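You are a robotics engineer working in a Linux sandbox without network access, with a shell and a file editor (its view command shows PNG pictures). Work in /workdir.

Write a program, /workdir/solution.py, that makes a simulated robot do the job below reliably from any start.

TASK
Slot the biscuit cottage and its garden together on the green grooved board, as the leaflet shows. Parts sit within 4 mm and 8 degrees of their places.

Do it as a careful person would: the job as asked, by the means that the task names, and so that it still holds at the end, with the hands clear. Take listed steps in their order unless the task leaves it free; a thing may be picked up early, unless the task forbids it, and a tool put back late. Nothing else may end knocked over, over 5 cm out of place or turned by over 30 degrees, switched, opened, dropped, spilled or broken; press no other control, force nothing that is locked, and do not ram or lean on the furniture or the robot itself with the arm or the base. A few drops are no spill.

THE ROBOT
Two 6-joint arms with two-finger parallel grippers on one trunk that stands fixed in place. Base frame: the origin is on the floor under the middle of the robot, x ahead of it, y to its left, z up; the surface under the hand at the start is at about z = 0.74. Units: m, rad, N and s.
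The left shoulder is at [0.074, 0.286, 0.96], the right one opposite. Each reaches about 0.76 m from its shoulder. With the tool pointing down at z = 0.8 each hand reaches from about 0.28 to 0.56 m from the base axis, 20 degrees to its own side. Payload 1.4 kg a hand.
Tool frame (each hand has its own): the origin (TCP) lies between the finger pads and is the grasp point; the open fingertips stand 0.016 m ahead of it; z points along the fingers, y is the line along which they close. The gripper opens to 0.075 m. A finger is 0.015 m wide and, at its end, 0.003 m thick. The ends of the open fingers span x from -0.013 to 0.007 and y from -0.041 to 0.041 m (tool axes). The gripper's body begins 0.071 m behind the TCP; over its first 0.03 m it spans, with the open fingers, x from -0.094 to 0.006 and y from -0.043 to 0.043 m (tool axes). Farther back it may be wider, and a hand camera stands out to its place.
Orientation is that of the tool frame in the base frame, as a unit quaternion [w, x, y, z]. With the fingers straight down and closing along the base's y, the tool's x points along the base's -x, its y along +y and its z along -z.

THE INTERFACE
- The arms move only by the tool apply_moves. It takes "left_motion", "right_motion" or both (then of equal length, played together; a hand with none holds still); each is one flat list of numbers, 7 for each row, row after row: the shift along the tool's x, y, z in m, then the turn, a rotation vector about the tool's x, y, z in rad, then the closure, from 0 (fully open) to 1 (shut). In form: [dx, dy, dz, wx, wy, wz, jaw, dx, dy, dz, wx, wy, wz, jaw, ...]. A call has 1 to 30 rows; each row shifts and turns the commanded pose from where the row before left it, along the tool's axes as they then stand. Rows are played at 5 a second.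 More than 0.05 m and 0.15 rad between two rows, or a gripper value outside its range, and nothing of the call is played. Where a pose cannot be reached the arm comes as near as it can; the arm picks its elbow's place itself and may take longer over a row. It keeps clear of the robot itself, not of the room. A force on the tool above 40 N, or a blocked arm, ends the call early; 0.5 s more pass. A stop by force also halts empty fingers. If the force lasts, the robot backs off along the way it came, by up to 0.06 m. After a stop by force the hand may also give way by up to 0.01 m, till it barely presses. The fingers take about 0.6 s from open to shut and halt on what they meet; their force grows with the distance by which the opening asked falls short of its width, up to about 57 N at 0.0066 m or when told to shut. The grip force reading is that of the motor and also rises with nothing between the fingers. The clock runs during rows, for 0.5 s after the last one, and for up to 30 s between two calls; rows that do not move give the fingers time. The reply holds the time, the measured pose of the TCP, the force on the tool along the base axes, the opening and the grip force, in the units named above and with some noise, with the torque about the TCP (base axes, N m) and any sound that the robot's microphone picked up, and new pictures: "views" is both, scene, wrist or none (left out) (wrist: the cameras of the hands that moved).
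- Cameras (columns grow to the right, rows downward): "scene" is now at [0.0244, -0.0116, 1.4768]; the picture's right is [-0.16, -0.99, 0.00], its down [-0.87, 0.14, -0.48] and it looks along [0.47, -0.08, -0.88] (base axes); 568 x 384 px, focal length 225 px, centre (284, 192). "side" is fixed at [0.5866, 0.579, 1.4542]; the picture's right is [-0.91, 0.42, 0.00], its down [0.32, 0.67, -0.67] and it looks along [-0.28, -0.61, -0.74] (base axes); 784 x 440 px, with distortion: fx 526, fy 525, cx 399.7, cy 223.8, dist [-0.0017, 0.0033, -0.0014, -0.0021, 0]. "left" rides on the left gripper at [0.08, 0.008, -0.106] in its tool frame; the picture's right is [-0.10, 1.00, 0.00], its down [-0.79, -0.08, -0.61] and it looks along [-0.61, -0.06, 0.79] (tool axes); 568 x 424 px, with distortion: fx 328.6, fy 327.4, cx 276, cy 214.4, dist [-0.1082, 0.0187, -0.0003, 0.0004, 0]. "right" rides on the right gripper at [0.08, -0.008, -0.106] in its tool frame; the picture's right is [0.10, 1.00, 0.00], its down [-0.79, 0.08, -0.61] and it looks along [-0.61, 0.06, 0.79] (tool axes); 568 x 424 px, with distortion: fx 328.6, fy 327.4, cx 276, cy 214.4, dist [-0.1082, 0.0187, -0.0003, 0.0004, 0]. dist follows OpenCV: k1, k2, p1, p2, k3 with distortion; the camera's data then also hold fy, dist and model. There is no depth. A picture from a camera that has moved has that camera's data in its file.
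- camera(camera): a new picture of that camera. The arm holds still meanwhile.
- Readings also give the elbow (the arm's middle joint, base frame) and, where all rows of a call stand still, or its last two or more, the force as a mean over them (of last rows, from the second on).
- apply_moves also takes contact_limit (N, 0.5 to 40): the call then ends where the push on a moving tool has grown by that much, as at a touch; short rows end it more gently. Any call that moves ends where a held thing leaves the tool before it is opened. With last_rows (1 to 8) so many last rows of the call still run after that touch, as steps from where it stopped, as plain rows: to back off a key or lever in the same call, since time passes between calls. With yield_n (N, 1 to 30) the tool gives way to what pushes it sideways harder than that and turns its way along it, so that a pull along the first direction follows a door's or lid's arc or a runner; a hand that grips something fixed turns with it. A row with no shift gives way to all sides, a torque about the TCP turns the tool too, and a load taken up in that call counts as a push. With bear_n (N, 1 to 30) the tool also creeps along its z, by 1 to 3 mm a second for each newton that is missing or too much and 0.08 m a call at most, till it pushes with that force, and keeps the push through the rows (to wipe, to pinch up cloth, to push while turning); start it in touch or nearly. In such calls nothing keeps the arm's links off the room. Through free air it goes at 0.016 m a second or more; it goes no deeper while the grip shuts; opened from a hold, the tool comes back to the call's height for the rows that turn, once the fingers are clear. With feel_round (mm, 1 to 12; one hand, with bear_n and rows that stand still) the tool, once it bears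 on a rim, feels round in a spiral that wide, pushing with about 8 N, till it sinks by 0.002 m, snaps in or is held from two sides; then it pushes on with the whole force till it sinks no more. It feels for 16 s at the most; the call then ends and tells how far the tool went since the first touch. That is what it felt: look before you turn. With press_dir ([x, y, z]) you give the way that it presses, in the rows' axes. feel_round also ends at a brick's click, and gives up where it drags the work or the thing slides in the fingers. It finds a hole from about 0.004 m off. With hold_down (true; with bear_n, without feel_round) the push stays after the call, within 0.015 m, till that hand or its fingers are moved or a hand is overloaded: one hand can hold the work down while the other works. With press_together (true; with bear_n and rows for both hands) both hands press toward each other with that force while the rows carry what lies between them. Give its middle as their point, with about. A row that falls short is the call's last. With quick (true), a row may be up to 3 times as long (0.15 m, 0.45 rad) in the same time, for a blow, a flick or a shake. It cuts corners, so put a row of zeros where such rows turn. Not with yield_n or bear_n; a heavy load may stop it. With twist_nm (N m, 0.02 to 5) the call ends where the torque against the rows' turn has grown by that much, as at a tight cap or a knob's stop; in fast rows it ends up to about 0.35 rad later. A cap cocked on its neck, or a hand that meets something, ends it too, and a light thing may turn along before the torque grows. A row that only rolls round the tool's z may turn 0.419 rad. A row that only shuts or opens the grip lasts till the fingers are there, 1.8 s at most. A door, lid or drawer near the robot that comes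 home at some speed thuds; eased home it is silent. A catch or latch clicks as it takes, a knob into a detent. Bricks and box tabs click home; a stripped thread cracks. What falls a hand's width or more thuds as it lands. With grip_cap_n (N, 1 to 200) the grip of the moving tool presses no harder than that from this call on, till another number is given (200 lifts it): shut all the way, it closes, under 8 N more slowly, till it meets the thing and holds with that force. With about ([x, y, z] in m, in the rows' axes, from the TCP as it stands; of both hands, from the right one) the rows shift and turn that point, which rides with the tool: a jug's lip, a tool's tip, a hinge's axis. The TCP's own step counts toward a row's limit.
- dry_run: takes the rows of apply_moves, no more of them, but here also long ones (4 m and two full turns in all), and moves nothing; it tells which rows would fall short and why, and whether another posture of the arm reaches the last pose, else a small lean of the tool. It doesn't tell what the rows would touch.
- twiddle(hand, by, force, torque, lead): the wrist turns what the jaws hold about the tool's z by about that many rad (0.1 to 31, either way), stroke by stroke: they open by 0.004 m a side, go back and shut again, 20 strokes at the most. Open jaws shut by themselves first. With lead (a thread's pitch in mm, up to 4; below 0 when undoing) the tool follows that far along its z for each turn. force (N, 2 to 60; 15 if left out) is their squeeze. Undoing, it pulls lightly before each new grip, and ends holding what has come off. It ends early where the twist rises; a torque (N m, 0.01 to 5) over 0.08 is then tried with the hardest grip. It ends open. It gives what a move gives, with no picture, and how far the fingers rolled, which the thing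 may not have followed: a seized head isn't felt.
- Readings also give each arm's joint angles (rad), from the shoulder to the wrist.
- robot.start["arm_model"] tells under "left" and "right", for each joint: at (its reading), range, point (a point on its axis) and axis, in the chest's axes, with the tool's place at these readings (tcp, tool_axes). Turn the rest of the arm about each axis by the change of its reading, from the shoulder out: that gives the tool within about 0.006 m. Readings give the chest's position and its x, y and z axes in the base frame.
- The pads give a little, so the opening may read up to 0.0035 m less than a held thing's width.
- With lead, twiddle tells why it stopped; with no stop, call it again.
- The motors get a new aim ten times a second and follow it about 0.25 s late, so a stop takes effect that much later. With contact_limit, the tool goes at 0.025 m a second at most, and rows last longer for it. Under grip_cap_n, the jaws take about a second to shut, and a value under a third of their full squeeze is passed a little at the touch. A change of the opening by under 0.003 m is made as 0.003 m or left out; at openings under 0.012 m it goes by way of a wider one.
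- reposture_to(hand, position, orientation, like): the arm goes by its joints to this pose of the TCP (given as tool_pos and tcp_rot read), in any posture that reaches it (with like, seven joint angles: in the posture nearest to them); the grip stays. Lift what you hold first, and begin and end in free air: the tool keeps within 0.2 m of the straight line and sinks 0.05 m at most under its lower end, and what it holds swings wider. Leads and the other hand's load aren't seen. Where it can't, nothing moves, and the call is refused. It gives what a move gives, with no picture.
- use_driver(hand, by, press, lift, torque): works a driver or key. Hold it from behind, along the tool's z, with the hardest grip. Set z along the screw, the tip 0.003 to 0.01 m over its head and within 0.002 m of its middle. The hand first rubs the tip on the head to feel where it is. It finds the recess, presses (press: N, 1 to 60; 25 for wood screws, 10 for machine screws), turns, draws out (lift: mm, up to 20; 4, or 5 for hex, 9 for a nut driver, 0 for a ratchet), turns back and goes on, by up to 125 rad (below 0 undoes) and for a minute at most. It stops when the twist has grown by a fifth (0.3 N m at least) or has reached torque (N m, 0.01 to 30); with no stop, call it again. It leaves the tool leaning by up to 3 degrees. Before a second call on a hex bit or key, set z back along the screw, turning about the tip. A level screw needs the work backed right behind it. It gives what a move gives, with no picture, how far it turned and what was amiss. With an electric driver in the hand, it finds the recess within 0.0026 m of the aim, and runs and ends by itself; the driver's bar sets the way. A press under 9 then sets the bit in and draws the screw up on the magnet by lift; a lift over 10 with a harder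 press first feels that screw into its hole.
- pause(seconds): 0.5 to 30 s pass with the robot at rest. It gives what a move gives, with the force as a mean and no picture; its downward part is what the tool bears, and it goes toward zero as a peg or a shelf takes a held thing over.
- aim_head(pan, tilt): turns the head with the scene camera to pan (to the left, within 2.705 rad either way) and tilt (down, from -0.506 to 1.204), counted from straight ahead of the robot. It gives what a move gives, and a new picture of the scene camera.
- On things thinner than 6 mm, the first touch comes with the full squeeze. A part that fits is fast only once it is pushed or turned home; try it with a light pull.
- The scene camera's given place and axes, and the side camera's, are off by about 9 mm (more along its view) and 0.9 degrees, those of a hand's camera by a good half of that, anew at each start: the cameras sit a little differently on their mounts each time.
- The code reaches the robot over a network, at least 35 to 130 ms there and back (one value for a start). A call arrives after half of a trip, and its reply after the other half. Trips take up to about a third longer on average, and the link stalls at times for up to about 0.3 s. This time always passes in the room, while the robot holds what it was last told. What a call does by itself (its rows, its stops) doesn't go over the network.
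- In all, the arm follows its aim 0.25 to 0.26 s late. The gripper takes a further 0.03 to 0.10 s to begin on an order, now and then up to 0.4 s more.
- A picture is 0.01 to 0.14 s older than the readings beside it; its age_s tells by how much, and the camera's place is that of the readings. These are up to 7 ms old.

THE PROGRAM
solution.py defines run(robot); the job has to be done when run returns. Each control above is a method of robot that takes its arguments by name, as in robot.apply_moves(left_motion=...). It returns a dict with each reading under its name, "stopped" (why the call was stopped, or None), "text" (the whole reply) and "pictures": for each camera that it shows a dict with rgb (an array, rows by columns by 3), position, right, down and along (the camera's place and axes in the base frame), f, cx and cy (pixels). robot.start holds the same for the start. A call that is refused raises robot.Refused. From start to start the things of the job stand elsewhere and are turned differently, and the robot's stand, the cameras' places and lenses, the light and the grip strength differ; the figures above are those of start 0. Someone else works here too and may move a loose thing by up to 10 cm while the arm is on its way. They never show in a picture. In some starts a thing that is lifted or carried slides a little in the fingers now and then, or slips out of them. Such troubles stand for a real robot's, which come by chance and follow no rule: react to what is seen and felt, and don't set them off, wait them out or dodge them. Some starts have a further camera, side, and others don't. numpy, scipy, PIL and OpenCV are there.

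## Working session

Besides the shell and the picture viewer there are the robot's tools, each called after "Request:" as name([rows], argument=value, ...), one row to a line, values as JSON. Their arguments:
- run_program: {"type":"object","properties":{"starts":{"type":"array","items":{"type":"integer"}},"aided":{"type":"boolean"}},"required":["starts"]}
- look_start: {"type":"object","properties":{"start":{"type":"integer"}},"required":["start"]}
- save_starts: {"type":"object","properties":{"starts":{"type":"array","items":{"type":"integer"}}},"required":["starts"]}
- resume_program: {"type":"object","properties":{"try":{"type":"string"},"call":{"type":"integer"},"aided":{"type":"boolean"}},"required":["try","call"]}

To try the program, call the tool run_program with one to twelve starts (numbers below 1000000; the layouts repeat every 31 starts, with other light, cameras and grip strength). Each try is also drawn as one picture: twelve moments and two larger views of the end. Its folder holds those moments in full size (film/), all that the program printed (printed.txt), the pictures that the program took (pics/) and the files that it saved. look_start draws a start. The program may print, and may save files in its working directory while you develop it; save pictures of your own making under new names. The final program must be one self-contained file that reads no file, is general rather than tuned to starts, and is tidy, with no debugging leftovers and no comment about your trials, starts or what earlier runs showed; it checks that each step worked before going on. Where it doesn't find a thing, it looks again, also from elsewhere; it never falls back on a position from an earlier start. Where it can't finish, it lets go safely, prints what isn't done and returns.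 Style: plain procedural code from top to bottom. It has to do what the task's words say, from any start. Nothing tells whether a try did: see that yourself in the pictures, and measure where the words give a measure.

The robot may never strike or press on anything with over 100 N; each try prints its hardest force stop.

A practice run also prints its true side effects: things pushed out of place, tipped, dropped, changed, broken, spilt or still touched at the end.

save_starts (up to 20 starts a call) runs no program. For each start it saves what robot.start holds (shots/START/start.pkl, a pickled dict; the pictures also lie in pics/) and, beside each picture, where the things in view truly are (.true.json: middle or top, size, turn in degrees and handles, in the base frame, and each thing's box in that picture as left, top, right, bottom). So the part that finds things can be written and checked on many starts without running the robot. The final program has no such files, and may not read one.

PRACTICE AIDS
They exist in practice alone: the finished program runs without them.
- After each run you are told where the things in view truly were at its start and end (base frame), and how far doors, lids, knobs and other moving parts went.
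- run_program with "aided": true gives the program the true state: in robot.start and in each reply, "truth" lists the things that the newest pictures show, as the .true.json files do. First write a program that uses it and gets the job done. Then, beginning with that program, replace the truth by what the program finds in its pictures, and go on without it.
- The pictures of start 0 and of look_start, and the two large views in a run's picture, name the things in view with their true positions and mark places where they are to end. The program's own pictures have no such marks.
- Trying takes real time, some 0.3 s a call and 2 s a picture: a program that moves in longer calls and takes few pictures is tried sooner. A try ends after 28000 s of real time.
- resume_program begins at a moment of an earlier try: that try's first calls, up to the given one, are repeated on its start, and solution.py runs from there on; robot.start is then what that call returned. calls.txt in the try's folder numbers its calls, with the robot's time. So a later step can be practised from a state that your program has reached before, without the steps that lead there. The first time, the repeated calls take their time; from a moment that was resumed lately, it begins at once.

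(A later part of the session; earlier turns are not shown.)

```bash
cd /workdir && cat src/j_job.py src/k_run.py
```

```text
# ---------------------------------------------------------------- taking and setting parts

IN_HAND = spread(1.5, 0.6, 1.5, 0.6, 2, 0.6)
SLIDES = (spread(4, 0.3, 4, 0.5, 6, 0.5), spread(10, 0.5, 10, 2, 18, 2))
SETTLED = spread(0.8, 0.8, 0.8, 1.5, 1, 1)
JOSTLED = on_table(0.7, 0.4)
THIN = 12 * MM


def standoff(world, hand, name, tool, opening):
    """The pose, just clear of the part, from which the fingers slide straight onto it at this tool pose."""
    shoulder, around = shoulder_of(world, hand), surroundings(world, [name])
    part, out = cKDTree(skin_of(bodies_of(world, [name]))), way_out(pose_of(world, name))
    options = [(-np.inf, shift(*out * 0.02) @ tool)]
    for way in (out, unit(out - tool[:3, 2]), -tool[:3, 2]):
        room = 12 * MM
        for far in np.arange(0.02, 0.11, 0.01):
            pose = shift(*way * far) @ tool
            if strain(world, hand, pose) == np.inf:
                break
            joints = joints_for(shoulder, pose)
            room = min(room, arm_gap(around, shoulder, joints, opening))
            clear = min(part.query(skin_of(arm_bodies(shoulder, joints, 0)[:2]))[0].min(), 18 * MM)
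            options.append((room + clear - far / 20, pose))
    return max(options, key=lambda option: option[0])[1]


def squeeze(world, hand, grip, kind):
    """Shuts the fingers gently: to a capped force or, on thin things where the cap is overshot, to a set opening."""
    if grip["width"] < THIN:
        set_opening(world, hand, grip["width"] - (2.6 if grip["face"] else 1.6) * MM)
        play(world, hand, [world["aim"][hand]] * 4, grip_cap_n=200)
    else:
        set_opening(world, hand, 0)
        play(world, hand, [world["aim"][hand]], grip_cap_n=4 if kind == "gumdrop" else 10)


def holding(world, hand, grip):
    width, force = (world["reading"][hand + key] for key in ("_grip_width", "_gripper_force"))
    return -5 * MM < width - grip["width"] < 4 * MM and (force > 2 or grip["width"] > THIN)


def still_there(world, hand, name):
    """Looks at a thing once more before this hand goes down to it, if need be with the other hand too."""
    return (fits(track(world, look(world, hand), name, NUDGED))
            or watch(world, other(hand), showing(world, name))
            and fits(track(world, look(world, other(hand)), name, NUDGED)))


def take(world, plan):
    """Looks for the part once more, grips it and lifts it out of its seat; True if the hand then holds it."""
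    hand, grip, name = plan["hand"], plan["grip"], plan["pick"]["name"]
    kind, group = world["things"][name]["kind"], world["things"][name]["parent"] or name
    opening, tool = opening_for(grip, 8 * MM), plan["pick"]["likeness"] @ grip["tool"]
    planned = pose_of(world, name) @ tool
    away = standoff(world, hand, name, planned, opening) @ inv(planned)
    if not travel(world, hand, joints_for(shoulder_of(world, hand), away @ planned), opening):
        return False
    if not still_there(world, hand, group):
        seek(world, group)
        return False
    goal = pose_of(world, name) @ tool
    if np.linalg.norm(to_six(inv(planned) @ goal) * (1, 1, 1, 0.1, 0.1, 0.1)) > 12 * MM:
        return False
    arrived = (reach(world, hand, away @ goal, np.array([3, 1.2, 6]) * MM)
               and reach(world, hand, shift(*away[:3, 3] * 0.35) @ goal, np.array([3, 1.2, 4]) * MM, 2)
               and reach(world, hand, goal, np.array([2, 1, 1.5]) * MM, 3))
    if arrived:
        squeeze(world, hand, grip, kind)
    if not (arrived and holding(world, hand, grip)):
        set_opening(world, hand, opening)
        relax(world, hand)
        reach(world, hand, away @ goal, 6 * MM)
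        if not inspect(world, name):
            seek(world, name)
        return False
    out = way_out(pose_of(world, name))
    off = to_six(inv(goal) @ pose_of(world, hand)) * (1, 0, 1, 0, 1, 0)
    world["things"][name].update(parent=hand, local=inv(grip["tool"] @ from_six(off)))
    reset_unknowns(world, name, own_axes(world, name, IN_HAND))
    if group != name:
        loosen(world, group, JOSTLED)
    reach(world, hand, shift(*out * (plan["pick"]["entry"] + HOVER + 4 * MM)) @ pose_of(world, hand), 4 * MM, 2)
    return True


def offset_from(world, name, target, way):
    """How high the part is above the target pose, and the most that a point near its foot is aside of it."""
    skin = SKINS[world["things"][name]["kind"]]
    points = skin[skin[:, 2] < 30 * MM][::7]
    off = carry(pose_of(world, name), points) - carry(target, points)
    return (off @ way).mean(), np.linalg.norm(off - np.outer(off @ way, way), axis=1).max()


def line_up(world, hand, name, target, way, entry):
    """Brings the held part to rest just above its seat; True if it is then in line with it."""
    goal = target @ inv(world["things"][name]["local"])
    for _ in range(8):
        height, aside = offset_from(world, name, target, way)
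        if aside < 0.9 * MM and height < entry + 8 * MM:
            break
        if not glide(world, hand, shift(*way * np.clip(height - MM, entry + 4 * MM, entry + 7 * MM)) @ goal):
            return False
    return offset_from(world, name, target, way)[1] < 2.5 * MM


def lower(world, hand, name, target, way):
    """Feeds the held part in step by step, swaying it under a light push where it catches; True once it is down."""
    goal = target @ inv(world["things"][name]["local"])
    roof = world["things"][name]["kind"] == "roof"
    height, sways = offset_from(world, name, target, way)[0], 0
    while height > 1.2 * MM:
        step = min((5 if roof else 8) * MM, height + 2 * MM)
        if not glide(world, hand, shift(*way * (height - step)) @ goal, 4 * MM):
            return False
        before, (height, aside) = height, offset_from(world, name, target, way)
        push = -way @ pose_of(world, hand)[:3, :3] @ lead_of(world, hand)[:3]
        if before - height < step / 2 and push > 6 * MM:
            if height < 3 * MM:
                break
            if sways == 2 or aside > 5 * MM:
                return False
            sways += 1
            sway(world, hand, target[:3, 0] * (3.5 + sways) * MM, np.cross(way, target[:3, 0]) * (0 if roof else 4) * MM)
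            height = offset_from(world, name, target, way)[0]
    return True


def look_at_held(world, cameras, name, group):
    """Measures the held part against what it goes into; tells whether the cameras saw the one, and the other."""
    part_seen, group_seen = False, group is None
    for camera in cameras:
        view = look(world, camera)
        if group:
            group_seen |= fits(track(world, view, group, NUDGED))
        part_seen |= fits(track(world, view, name, () if part_seen else SLIDES))
    return part_seen, group_seen


def let_go(world, hand, grip, name, seat, camera):
    """Opens the fingers, draws them clear and checks that the part has stayed."""
    opening = opening_for(grip, 4 * MM)
    set_opening(world, hand, opening)
    play(world, hand, [])
    put(world, name, world["things"][name]["kind"], seat["parent"], seat["local"] @ seat["likeness"], SETTLED)
    if seat["parent"]:
        loosen(world, seat["parent"], JOSTLED)
    reach(world, hand, standoff(world, hand, name, pose_of(world, hand), opening), 6 * MM, 2)
    return fits(confirm(world, look(world, camera), name)) or inspect(world, name) or seek(world, name)


def set_in(world, hand, grip, name, seat):
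    """Carries the held part to a seat, feeds it in and, once it is seen to be down, lets go; False if it does not get so far."""
    group, local = seat["parent"], seat["local"] @ seat["tilt"] @ seat["likeness"]
    way = way_out(pose_of(world, group) @ seat["local"])
    above = shift(*way * (seat["entry"] + HOVER + 3 * MM))
    hover = above @ pose_of(world, group) @ local @ inv(world["things"][name]["local"])
    if not travel(world, hand, joints_for(shoulder_of(world, hand), hover)):
        return False
    cameras, misses = [hand], 0
    for _ in range(3):
        if not holding(world, hand, grip):
            return False
        unlike = pose_of(world, cameras[0] + " camera")[:3, 3]
        cameras = [other(hand)] * watch(world, other(hand), [name], unlike=unlike) + [hand]
        part_seen, group_seen = look_at_held(world, cameras, name, group)
        misses += not group_seen
        if misses == 2:
            seek(world, group)
            return False
        if not (part_seen and group_seen):
            continue
        target = pose_of(world, group) @ local
        down = line_up(world, hand, name, target, way, seat["entry"]) and lower(world, hand, name, target, way)
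        relax(world, hand)
        if group:
            loosen(world, group, JOSTLED)
        if down and holding(world, hand, grip):
            look_at_held(world, cameras[:1], name, group)
            height, aside = offset_from(world, name, pose_of(world, group) @ local, way)
            if height < 4.5 * MM and aside < 4 * MM:
                let_go(world, hand, grip, name, seat, cameras[0])
                return True
        rise = seat["entry"] + HOVER + 3 * MM - offset_from(world, name, target, way)[0]
        reach(world, hand, shift(*way * rise) @ pose_of(world, hand), 4 * MM, 2)
    return False


def deliver(world, plan):
    """Sets the held part in one of its seats or, failing that, back where it came from; True if it got there."""
    hand, name = plan["hand"], plan["pick"]["name"]
    kind, back = world["things"][name]["kind"], [dict(plan["pick"], name=None)]
    for seats in [plan["targets"]] * 3 + [back] * 2:
        if not holding(world, hand, plan["grip"]):
            break
        grip = dict(plan["grip"], tool=inv(world["things"][name]["local"]))
        seat = best_station({None: surroundings(world, [name])}, shoulder_of(world, hand),
                            stations(world, hand, grip, kind, seats), opening_for(grip, 4 * MM), np.inf)
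        if seat and set_in(world, hand, grip, name, seat):
            return seats is not back
    if not holding(world, hand, plan["grip"]):
        set_opening(world, hand, opening_for(plan["grip"], 4 * MM))
        relax(world, hand)
        seek(world, name)
    return False


# ---------------------------------------------------------------- sliding things into reach

NEAREST_ROOF, NEAREST_BOARD_EDGE, LONGEST_DRAW = 0.25, 0.235, 0.042
FINGER_SKIN = skin_of([{"pose": np.eye(4), "solids": FINGERS[-1] + FINGERS[1]}])


def rake_options(name, axis):
    """Where in a thing's frame the fingertips can slide it along this axis: in a roof's two holes, or behind
    a rail of the board. Each option is a tool pose, the fingers' opening and a cost."""
    for lean in np.arange(-30, 31, 15) * DEG:
        for heading in (0, 90, 180, 270):
            tool = turn(*np.cross(UP, axis) * lean) @ turn(z=heading * DEG) @ DOWN
            tips = carry(tool, FINGER_SKIN)
            tips = tips[tips[:, 2] < tips[:, 2].min() + (9 if name == "board" else 1) * MM]
            front = np.r_[tips[tips @ axis > (tips @ axis).max() - 2 * MM].mean(0)[:2], tips[:, 2].min()]
            if name == "board":
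                for rail in SHAPES["board"][1:1 + len(BOARD_GROOVES)]:
                    low, high = np.sort(carry(rail["frame"], rail["box"]), 0)
                    inset = 7 * MM * (1 - np.abs(axis)) * (1, 1, 0)
                    point = np.clip(-axis, low + inset, high - inset) + 2.5 * MM * UP - 6 * MM * axis
                    yield shift(*point - front) @ tool, 2 * MM, lean ** 2 + abs(np.cross(point, axis)[2]) / 0.02
            elif abs(tool[0, 1]) > 0.99:
                yield shift(*3 * MM * UP - front) @ tool, 66 * MM, lean ** 2


def rake(world, name, toward, distance):
    """Slides a thing along the table with the fingertips, on whichever of its axes points most nearly this way."""
    pose, options = pose_of(world, name), []
    axis = max((sign * axis for sign in (-1, 1) for axis in np.eye(3)[:2]), key=lambda axis: pose[:3, :3] @ axis @ toward)
    with_it, without_it = surroundings(world, []), surroundings(world, [name, *children(world, name)])
    arounds = with_it, with_it if name == "board" else without_it, without_it
    for tool, opening, cost in rake_options(name, axis):
        for hand in HANDS:
            poses = [pose @ step @ tool for step in (shift(z=0.03), np.eye(4), shift(*axis * distance))]
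            options.append((cost + max(strain(world, hand, each) for each in poses), hand, tool, opening, poses))
    for cost, hand, tool, opening, poses in sorted(options, key=lambda option: option[0]):
        shoulder = shoulder_of(world, hand)
        if (cost < np.inf and all(arm_gap(around, shoulder, joints_for(shoulder, each), opening) > least * MM
                                  for around, each, least in zip(arounds, poses, (8, 1.5, 5)))
                and travel(world, hand, joints_for(shoulder, poses[0]), opening)):
            break
    else:
        return False
    if not still_there(world, hand, name):
        return seek(world, name)
    pose, moved = pose_of(world, name), 0.0
    way, slack = pose[:3, :3] @ axis, 6 * MM if name == "board" else 3 * MM
    if reach(world, hand, pose @ shift(z=0.014) @ tool, 1.5 * MM) and reach(world, hand, pose @ tool, 1.2 * MM, 2):
        for _ in range(2):
            play(world, hand, [shift(*way * (distance - moved)) @ world["aim"][hand]], 4 * MM)
            moved = (pose_of(world, hand) - pose @ tool)[:3, 3] @ way - slack
    relax(world, hand)
    lay_down(world, name, shift(*way * moved) @ pose)
    reach(world, hand, shift(*0.03 * UP - 3 * MM * way) @ pose_of(world, hand), 5 * MM, 2)
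    return still_there(world, hand, name) or seek(world, name)


def ease_reach(world, names):
    """Slides a roof that lies too near the robot outward, or else, once, draws the board a little closer."""
    for name in names:
        x = pose_of(world, name)[0, 3]
        if world["things"][name]["kind"] == "roof" and x < NEAREST_ROOF + 0.02:
            return rake(world, name, (1, 0, 0), NEAREST_ROOF + 0.04 - x)
    distance = min(skin_of(bodies_of(world, ["board"]))[:, 0].min() - NEAREST_BOARD_EDGE, LONGEST_DRAW)
    if world["drawn in"] or distance < 0.015:
        return False
    world["drawn in"] = True
    return rake(world, "board", (-1, 0, 0), distance)


# ---------------------------------------------------------------- the job

def misfit(world, name, place):
    """How far a part is from this place on the board: its middle in mm, and its turn in degrees."""
    kind = world["things"][name]["kind"]
    off = inv(pose_of(world, "board") @ place) @ pose_of(world, name)
    middle = (SKINS[kind].min(0) + SKINS[kind].max(0)) / 2
    turned = min(np.linalg.norm(to_six(off @ likeness)[3:]) for likeness in likenesses(kind))
    return np.linalg.norm(carry(off, middle) - middle) / MM, (np.arccos(min(off[2, 2], 1)) if kind == "gumdrop" else turned) / DEG


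def open_work(world, kind):
    """The places of this kind that are not yet filled, and the parts that are not yet in a place."""
    places, names = [], [name for name, thing in world["things"].items() if thing["kind"] == kind]
    for place in PLACES[kind]:
        there = [name for name in names if world["things"][name]["parent"] == "board"
                 and (np.array(misfit(world, name, place)) < (3.5, 7)).all()]
        if there:
            names.remove(there[0])
        else:
            places.append(place)
    return places, names


def build(world, kind):
    """Fills the places of one kind of part, the hardest first; True once all are filled."""
    world["failed"] = []
    for _ in range(2 * len(PLACES[kind]) + 5):
        places, names = open_work(world, kind)
        if not places or any(children(world, hand) for hand in HANDS) or any(missing(world, name) for name in ["board", *names]):
            break
        plans = [plan for plan in (plan_route(world, kind, names, place) for place in places) if plan]
        plan = max(plans, key=lambda plan: plan["cost"], default=None)
        if (plan is None or plan["cost"] > 2 * DETOUR) and ease_reach(world, names):
            continue
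        if plan is None:
            break
        if not (take(world, plan) and deliver(world, plan)):
            world["failed"].append(plan)
    return not open_work(world, kind)[0]


def review(world):
    """Looks the work over from both sides, and searches for any part that is plainly no longer where it was set."""
    shares = {name: [] for name in children(world, "board")}
    for hand in HANDS:
        if watch(world, hand, showing(world, "board"), (0.22, 0.3), (40, 70)):
            view = look(world, hand)
            if fits(track(world, view, "board", NUDGED)):
                for name, seen in shares.items():
                    seen += [share for share in [track(world, view, name, UNSETTLED)] if share is not None]
        park(world, hand)
    for name, seen in shares.items():
        if world["things"][name]["kind"] not in COVERED and not fits(max(seen, default=None)):
            inspect(world, name) or seek(world, name)


def clear_hands(world):
    """Puts down on the table whatever a hand still holds, and draws both hands back."""
    for hand in HANDS:
        for name in children(world, hand):
            for y in sorted(np.arange(-0.3, 0.31, 0.05), key=lambda y: abs(y - pose_of(world, hand)[1, 3])):
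                part = pose_of(world, name)
                goal = shift(*np.array((0.27, y, TABLE_Z + 2 * MM)) - part[:3, 3]) @ pose_of(world, hand)
                if strain(world, hand, goal) < np.inf and travel(world, hand, joints_for(shoulder_of(world, hand), goal)):
                    break
            world["things"][name].update(parent=None, local=pose_of(world, name))
            set_opening(world, hand, FULL_OPENING)
            play(world, hand, [])
    for hand in HANDS:
        park(world, hand)


def run(robot):
    world = new_world(robot)
    if not survey(world):
        print("Not done: the board or some of the kit was not found.")
    elif all(build(world, kind) for kind in ORDER):
        review(world)
        for kind in ORDER:
            if kind not in COVERED:
                build(world, kind)
    clear_hands(world)
    for kind in ORDER:
        if open_work(world, kind)[0]:
            print(f"Not done: {len(open_work(world, kind)[0])} x {kind} not in place.")
```

```bash
cd /workdir && cat core.py devrun.py devw.py sol_dev.py brief.py fake.py ed.py; ls runs shots v | head -150
```

```text
import glob
for _f in sorted(glob.glob('/workdir/src/*.py')): exec(compile(open(_f).read(),_f,'exec'))
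np.set_printoptions(suppress=True,linewidth=200)
def draw(view,movers,others,res=None,z=3,crop=None,flip=True):
    im=cv2.resize(view['rgb'].clip(0,255).astype('u1')[...,::-1],None,fx=z,fy=z,interpolation=cv2.INTER_CUBIC)
    e=visible_edges(view,movers,others)
    if e is not None:
        px=project(view,e['points']); f,c=find_edges(view,e,px,2.5); m=((f-px)*e['across']).sum(1)
        for p,a,cc,mm in zip(px,e['across'],c,m):
            t=np.array([a[1],-a[0]])*.7; col=(255,0,0) if cc>.2 and abs(mm)<1.1 else (255,0,255)
            cv2.line(im,tuple((((p-t+.5)*z-.5)*16).astype(int)),tuple((((p+t+.5)*z-.5)*16).astype(int)),col,1,cv2.LINE_AA,4)
    if flip: im=im[::-1,::-1]
    if crop is not None: im=im[crop[1]*z:crop[3]*z,crop[0]*z:crop[2]*z]
    return im
def toolpose(r,h):
    T=np.eye(4);q=r[h+'_tcp_rot'];T[:3,:3]=Rotation.from_quat([*q[1:],q[0]]).as_matrix();T[:3,3]=r[h+'_tool_pos'];return T

def plot(series,w=300,h=300,lim=None):
    im=np.full((h,w,3),255,'u1');a=np.concatenate(series);lo,hi=lim or (a.min(),a.max())
    for g in range(int(np.ceil(lo/5))*5,int(hi)+1,5): y=int(h-1-(g-lo)/(hi-lo)*(h-1));cv2.line(im,(0,y),(w,y),(220,220,220));cv2.putText(im,str(g),(0,y),0,.35,(0,0,0))
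    for s,c in zip(series,((0,0,0),(255,0,0),(0,0,255),(0,160,0))):
        P=np.c_[np.linspace(15,w-5,len(s)),h-1-(s-lo)/(hi-lo)*(h-1)].astype(int);cv2.polylines(im,[P],False,c,1,cv2.LINE_AA)
        for p in P: cv2.circle(im,tuple(p),2,c,-1)
    return im

def hs(l):
    H=max(i.shape[0] for i in l); return np.hstack([np.pad(i,((0,H-i.shape[0]),(0,0),(0,0))) for i in l])
def vs(l):
    W=max(i.shape[1] for i in l); return np.vstack([np.pad(i,((0,0),(0,W-i.shape[1]),(0,0))) for i in l])
"""dev wrapper: logs world snapshots at each picture, and prints what the helpers do"""
import sys,time,copy,pickle
import core
from core import *
LOG=[];T0=time.time()
def say(*a): print('%4d'%(time.time()-T0),*a,flush=True)
def snap(w): return copy.deepcopy({k:(v.astype('f8') if k=='cov' else v) for k,v in w.items() if k not in('robot','reading','lens')})|{'reading':{k:v for k,v in w['reading'].items() if k not in('pictures','arm_model')}}
def f(x,k=1e3,n=1): return np.round(np.asarray(x,float)*k,n)
def six(x): return '%s %s'%(f(x[:3]),f(x[3:],1/DEG))
class Spy:
    def __init__(s,r): s.r=r;s.start=r.start;s.Refused=r.Refused;s.n=0;s.truth=None
    def __getattr__(s,k):
        def call(**a):
            r=getattr(s.r,k)(**a);s.n+=1;s.last=r
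            if r.get('truth'): s.truth=r['truth']
            ex=[l for l in r['text'].split('\n') if 'sound' in l or 'reach' in l]
            if r.get('stopped') or ex: say('  !! call',s.n,k,r.get('stopped'),ex)
            return r
        return call
def wrap(name,after):
    g=getattr(core,name)
    def h(*a,**k):
        r=g(*a,**k);after(r,*a,**k);return r
    setattr(core,name,h)
def _look(v,w,c):
    pic=dict(w['robot'].last['pictures'][c]);pic['rgb']=cv2.imencode('.png',pic['rgb'])[1]
    LOG.append({'world':snap(w),'camera':c,'pic':pic,'call':w['robot'].n,'truth':w['robot'].truth});v['no']=len(LOG)-1
wrap('look',_look)
_track=core.track
def track_(w,v,name,*a,**k):
    b=inv(pose_of(w,v['camera']))@pose_of(w,name);l=w['things'][name]['local'].copy();r=_track(w,v,name,*a,**k)
    say('   pic',v.get('no'),v['camera'][:5],name,None if r is None else round(r,2),'rel',f(np.linalg.norm(to_six(inv(b)@inv(pose_of(w,v['camera']))@pose_of(w,name))[:3])),'own',six(to_six(inv(l)@w['things'][name]['local'])),true_off(w,name) if w['things'][name]['parent'] in('board',*HANDS) else '')
    if 'no' in v: LOG[v['no']]['after']=snap(w)
    return r
core.track=track_
wrap('travel',lambda r,w,h,*a,**k:say('  travel',h,r,f(pose_of(w,h)[:3,3],1,3),'lead',six(core.lead_of(w,h)),'call',w['robot'].n))
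def main(robot,body):
    out=sys.stdout;sys.stdout=open('dev.txt','w',buffering=1)
    try: body(Spy(robot))
    except Exception:
        import traceback;traceback.print_exc(file=sys.stdout);traceback.print_exc(file=out)
    finally:
        pickle.dump(LOG,open('log.pkl','wb'));pickle.dump(STEPS,open('steps.pkl','wb'));sys.stdout=out
        pickle.dump([x for h in HANDS for x in [e for e in LOG if e['camera']==h][:1]],open('lens.pkl','wb'))
def desc(p):
    T=p['grip']['tool'];return '%s %s %s%+d at %s tilt %d cost %.1f to %s %s'%(p['pick']['name'],p['hand'],'face' if p['grip']['face'] else 'edge',round(np.degrees(np.arctan2(T[2,0],-T[2,2]))),f(T[:3,3],n=0),round(to_six(p['place']['tilt'])[3]/DEG),p['cost'],p['place']['parent'],f(p['place']['local'][:2,3],n=0))
_take=core.take
def take_(w,p):
    say('TAKE',desc(p),'call',w['robot'].n);r=_take(w,p);say(' took',r,w['reading'][p['hand']+'_grip_width'],w['reading'][p['hand']+'_gripper_force'],'call',w['robot'].n);return r
core.take=take_
def _set(r,w,h,g,n,seat):
    k=w['things'][n]['kind'];say(' set',r,n,'misfit',f(min(core.misfit(w,n,q) for q in PLACES[k]),1),'pre',' '.join(TR),'call',w['robot'].n,'t',w['reading']['t']);TR.clear()
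_seek=core.seek
def seek_(w,n):
    b=pose_of(w,n)[:3,3];say('SEEK',n,f(b,n=0),'call',w['robot'].n);r=_seek(w,n);say(' sought',r,n,f(pose_of(w,n)[:3,3],n=0));return r
core.seek=seek_
_rake=core.rake
def rake_(w,n,t,d):
    say('RAKE',n,six(to_six(pose_of(w,n))),f(d),'call',w['robot'].n);r=_rake(w,n,t,d);say(' raked',r,n,six(to_six(pose_of(w,n))));return r
core.rake=rake_
wrap('table_sightings',lambda r,w,v,n,*a:say('   sight',n,[(round(float(s),2),*f(p[:2,3],n=0).tolist()) for s,p in r]))
wrap('set_in',_set)
_off=core.offset_from;TR=[]
def off_(w,n,t,way):
    r=_off(w,n,t,way);h=w['things'][n]['parent'];e='%.1f/%.1f/%.0f'%(r[0]*1e3,r[1]*1e3,-(pose_of(w,h)[:3,:3]@core.lead_of(w,h)[:3])@way*1e3)
    if not TR or TR[-1]!=e: TR.append(e)
    return r
core.offset_from=off_
def _low(r,*a): say('  lower',r,' '.join(TR));TR.clear()
wrap('lower',_low)
def _lin(r,*a): say('  line',r,' '.join(TR));TR.clear()
wrap('line_up',_lin)
wrap('sway',lambda r,*a:TR.append('W'))
wrap('watch',lambda r,w,h,n,*a,**k:say('  watch',h,r,'dist',f(np.linalg.norm((pose_of(w,h+' camera')-pose_of(w,n[0]))[:3,3]),n=0)))
STEPS=[]
_open=core.open_work
def open_(w,k):
    if not STEPS or STEPS[-1]['call']!=w['robot'].n: STEPS.append({'call':w['robot'].n,'kind':k,'world':snap(w)})
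    return _open(w,k)
core.open_work=open_
def restore(robot,run,call):
    import glob
    d=glob.glob(f'/workdir/runs/{run}*/')[0];S=[s for s in pickle.load(open(d+'steps.pkl','rb')) if s['call']==call][0]
    w=S['world'];w['robot']=robot;robot.n=call;w['lens']={}
    for h in HANDS:
        q=dict(next(x for x in pickle.load(open(d+'lens.pkl','rb')) if x['camera']==h)['pic']);q['rgb']=cv2.imdecode(q['rgb'],1);w['lens'][h]=make_view(q);LOG.append({'camera':h,'pic':dict(q,rgb=cv2.imencode('.png',q['rgb'])[1]),'world':snap(w)})
    return w,S['kind']
def true_off(w,name):
    '''true minus estimated place of a part's middle against the board (board axes, mm)'''
    T=w['robot'].truth
    if not T: return ''
    k=w['things'][name]['kind'];B=[t for t in T if 'board' in t['name']];P=[t for t in T if t['name'].startswith(k)]
    if not(B and P) or k not in SKINS or k=='board': return ''
    Bt=shift(*B[0]['centre'][:2],TABLE_Z)@turn(z=B[0]['yaw']*DEG)
    e=carry(inv(pose_of(w,'board'))@pose_of(w,name),(SKINS[k].min(0)+SKINS[k].max(0))/2)
    t=min(P,key=lambda t:np.linalg.norm(carry(inv(Bt),np.array(t['centre']))-e))
    return 'TRUE-EST %s tilt %s/%.0f'%(f(carry(inv(Bt),np.array(t['centre']))-e),t['tilt'],np.degrees(np.arccos(pose_of(w,name)[2,2])))
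def _reach(r,w,h,g,*a): say('   reach',r,six(to_six(inv(g)@pose_of(w,h))),'call',w['robot'].n)
wrap('reach',_reach)
def _survey(r,w):
    say('survey',r)
    for n in children(w,None): say('  ',n,six(to_six(pose_of(w,n))))
wrap('survey',_survey)
wrap('build',lambda r,w,k:r or say('FAILED',k))
_review=core.review
def review_(w): say('REVIEW call',w['robot'].n);_review(w)
core.review=review_
def _end(r,w):
    say('END t',w['reading']['t'],'cpu',round(time.process_time()),'open',{k:len(_open(w,k)[0]) for k in ORDER if _open(w,k)[0]})
    say('  worst',max((min(core.misfit(w,n,q) for q in PLACES[t['kind']]),n) for n,t in w['things'].items() if t['kind'] in PLACES))
wrap('clear_hands',_end)
from core import *
from lib0 import start,truth
import pickle
def kind_of(t): return t['name'].replace(' biscuit','').replace('grooved ','')
def rack_pose(T,rack):
    ks={k for k,*_ in RACK_GROOVES[rack]};P=[t for t in T if kind_of(t) in ks]
    yaw=np.median([t['yaw'] for t in P]);R=turn(z=yaw*DEG)
    u=[t for t in P if sum(k==kind_of(t) for k,*_ in RACK_GROOVES[rack])==sum(kind_of(q)==kind_of(t) for q in P)]
    c=np.mean([t['centre'] for t in u],0);m=np.mean([(x,y,0) for k,x,y,_ in RACK_GROOVES[rack] if k in map(kind_of,u)],0)*MM
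    return shift(*(c-carry(R,m))[:2],TABLE_Z)@R
class Fake:
    def __init__(s,st): s.start=st
def true_world(st,T=None,robot=None,s=(.5,.4)):
    T=T or st['truth'];w=new_world(robot or Fake(st));n=0
    for t in T:
        p=shift(*t['centre'][:2],TABLE_Z)@turn(z=t['yaw']*DEG)
        if kind_of(t)=='board': put(w,'board','board',None,p,on_table(*s))
        if kind_of(t)=='roof': n+=1;put(w,f'roof {n}','roof',None,p,on_table(*s))
    for r in RACK_GROOVES: put_rack(w,r,rack_pose(T,r),on_table(*s))
    return w
def view_of(w,r,c):
    v=make_view(r['pictures'][c]);v['camera']=c+' camera'
    if c not in HANDS and v['camera'] not in w['things']: put(w,v['camera'],None,None,v['pose'],HEAD_ERROR)
    v['pose']=pose_of(w,v['camera']);return v
def show(w,v,names=None,z=2,**k):
    v['pose']=pose_of(w,v['camera']);names=names or all_but(w,[])
    return draw(v,bodies_of(w,names),occluders(w,v['camera'],names),z=z,flip=v['camera'].split()[0] in HANDS,**k)
def load(run):
    import glob
    L=pickle.load(open(glob.glob(f'/workdir/runs/{run}*/log.pkl')[0],'rb'));return L
def at(L,i,key='world'):
    import copy
    e=L[i];w=copy.deepcopy(e.get(key,e['world']));p=dict(e['pic']);p['rgb']=cv2.imdecode(p['rgb'],1)
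    v=make_view(p);v['camera']=e['camera']+' camera';v['pose']=pose_of(w,v['camera'])
    w['lens']={}
    for h in HANDS:
        q=dict(next(x for x in L if x['camera']==h)['pic']);q['rgb']=cv2.imdecode(q['rgb'],1);w['lens'][h]=make_view(q)
    return w,v
import sys; sys.path.insert(0,'/workdir')
import devrun,core
def run(robot): devrun.main(robot,core.run)
import sys,re,glob
f=glob.glob(f'/workdir/runs/{sys.argv[1]}*/dev.txt')[0];L=open(f).read().split('\n')
a=int(sys.argv[2]) if len(sys.argv)>2 else 0;b=int(sys.argv[3]) if len(sys.argv)>3 else 1e9;full=len(sys.argv)>4
on=a>0
for l in L:
    on|='TAKE' in l
    m=re.match(r'\s*(\d+) ',l)
    if not on or (m and not a<=int(m[1])<=b): continue
    if not full:
        if re.search(r'travel \w+ True|reach True|watch \w+ True|took True',l): continue
        m2=re.search(r'pic \d+ .* (board|rack) ([\d.]+) rel ([\d.]+)',l)
        if m2 and float(m2[2])>.6 and float(m2[3])<4: continue
        if ' line True' in l: l=l[:16]+' n=%d '%(len(l.split())-3)+l.split()[-1]
        l=re.sub(r'own \[.*?\] \[.*?\]','',l) if (m3:=re.search(r'rel ([\d.]+)',l)) and float(m3[1])<3 else l
    print(re.sub(r'\s+',' ',l).replace('[ ','[').replace(' ]',']'))
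"""a kinematic stand-in for the robot, to shake out plain errors before a real run"""
from devw import *
import core,devrun,sys
class Bot:
    Refused=RuntimeError
    def __init__(s,n):
        s.start=start(n);s.T={h:read_pose(s.start,h) for h in HANDS};s.wd={h:.075 for h in HANDS};s.t=0;s.s=n;s.rows=0
    def reply(s):
        r={'stopped':None,'text':'','t':s.t}
        for h in HANDS:
            q=Rotation.from_matrix(s.T[h][:3,:3]).as_quat();r|={h+'_tool_pos':s.T[h][:3,3],h+'_tcp_rot':np.roll(q,1),h+'_grip_width':s.wd[h],h+'_gripper_force':5}
        return r
    def apply_moves(s,**k):
        for h in HANDS:
            for row in np.reshape(k.get(h+'_motion',[]),(-1,7)):
                assert np.linalg.norm(row[:3])<.05 and np.linalg.norm(row[3:6])<.15
                s.T[h]=s.T[h]@from_six(row[:6]);s.wd[h]=max((1-row[6])*.075,0) if row[6]<1 else s.held;s.t+=.2
                if leeway(joints_for(SHOULDER[h],s.T[h]))<-.01: print('LIMIT',h,joints_for(SHOULDER[h],s.T[h]))
        s.t+=.5;return s.reply()
    def camera(s,camera): return {'text':'','pictures':{camera:s.start['pictures'][camera]}}
def go(n):
    b=Bot(n);r=devrun.Spy(b);w=true_world(b.start,truth(n),r);mark_room(w);g=pose_of(w,'garden rack')[:3,3]
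    for i,(dx,dy) in enumerate(((-.17,.03),(.05,-.14))): put(w,f'gumdrop {i+1}','gumdrop',None,shift(max(g[0]+dx,.22),g[1]+dy,.74),on_table(1,1))
    core.track=lambda *a,**k:1.;t=core.take
    def take(w,p): b.held=p['grip']['width'];return t(w,p)
    core.take=take
    for h in HANDS: core.park(w,h);core.calibrate(w,h);core.park(w,h)
    for k in ORDER: print('BUILT',k,core.build(w,k))
    core.take=t
if __name__=='__main__': go(int(sys.argv[1]))
def sub(f,*pairs):
    s=open('/workdir/src/'+f).read()
    for a,b in pairs:
        assert s.count(a)==1,(f,s.count(a),a)
        s=s.replace(a,b)
    open('/workdir/src/'+f,'w').write(s)
def redo(f,start,end,new):
    s=open('/workdir/src/'+f).read();a=s.index(start);b=s.index(end,a+1) if end else len(s)
    open('/workdir/src/'+f,'w').write(s[:a]+new+s[b:])
runs:
002_start1
004_start3
005_start3
006_start5
007_start15
007_start22
007_start5
008_start28
009_start22
009_start5
010_start2
011_start2
011_start7
012_start7
013_start7
014_start7
015_start7
016_start7
017_start2
017_start4
017_start7
017_start9
018_start9
019_start0
019_start11
019_start12
019_start2
019_start21
019_start9
020_start21
021_start21
022_start9
023_start21
024_start9
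025_start9
026_start9
027_start9
028_start21
029_start9

shots:
0
1
10
11
12
13
14
15
16
17
18
19
2
20
21
22
23
24
25
26
27
28
29
3
30
4
5
6
7
8
9

v:
L010.png
L011.png
__pycache__
a.png
b.png
c.png
dbg.py
f18.txt
f21.txt
fake.txt
leaf.py
peg.py
plan0.txt
rk.py
room.png
room.py
room2.py
share.py
t1.png
t1.py
t2.py
t3.png
t3.py
t4.py
t5.py
t6.png
t6.py
```

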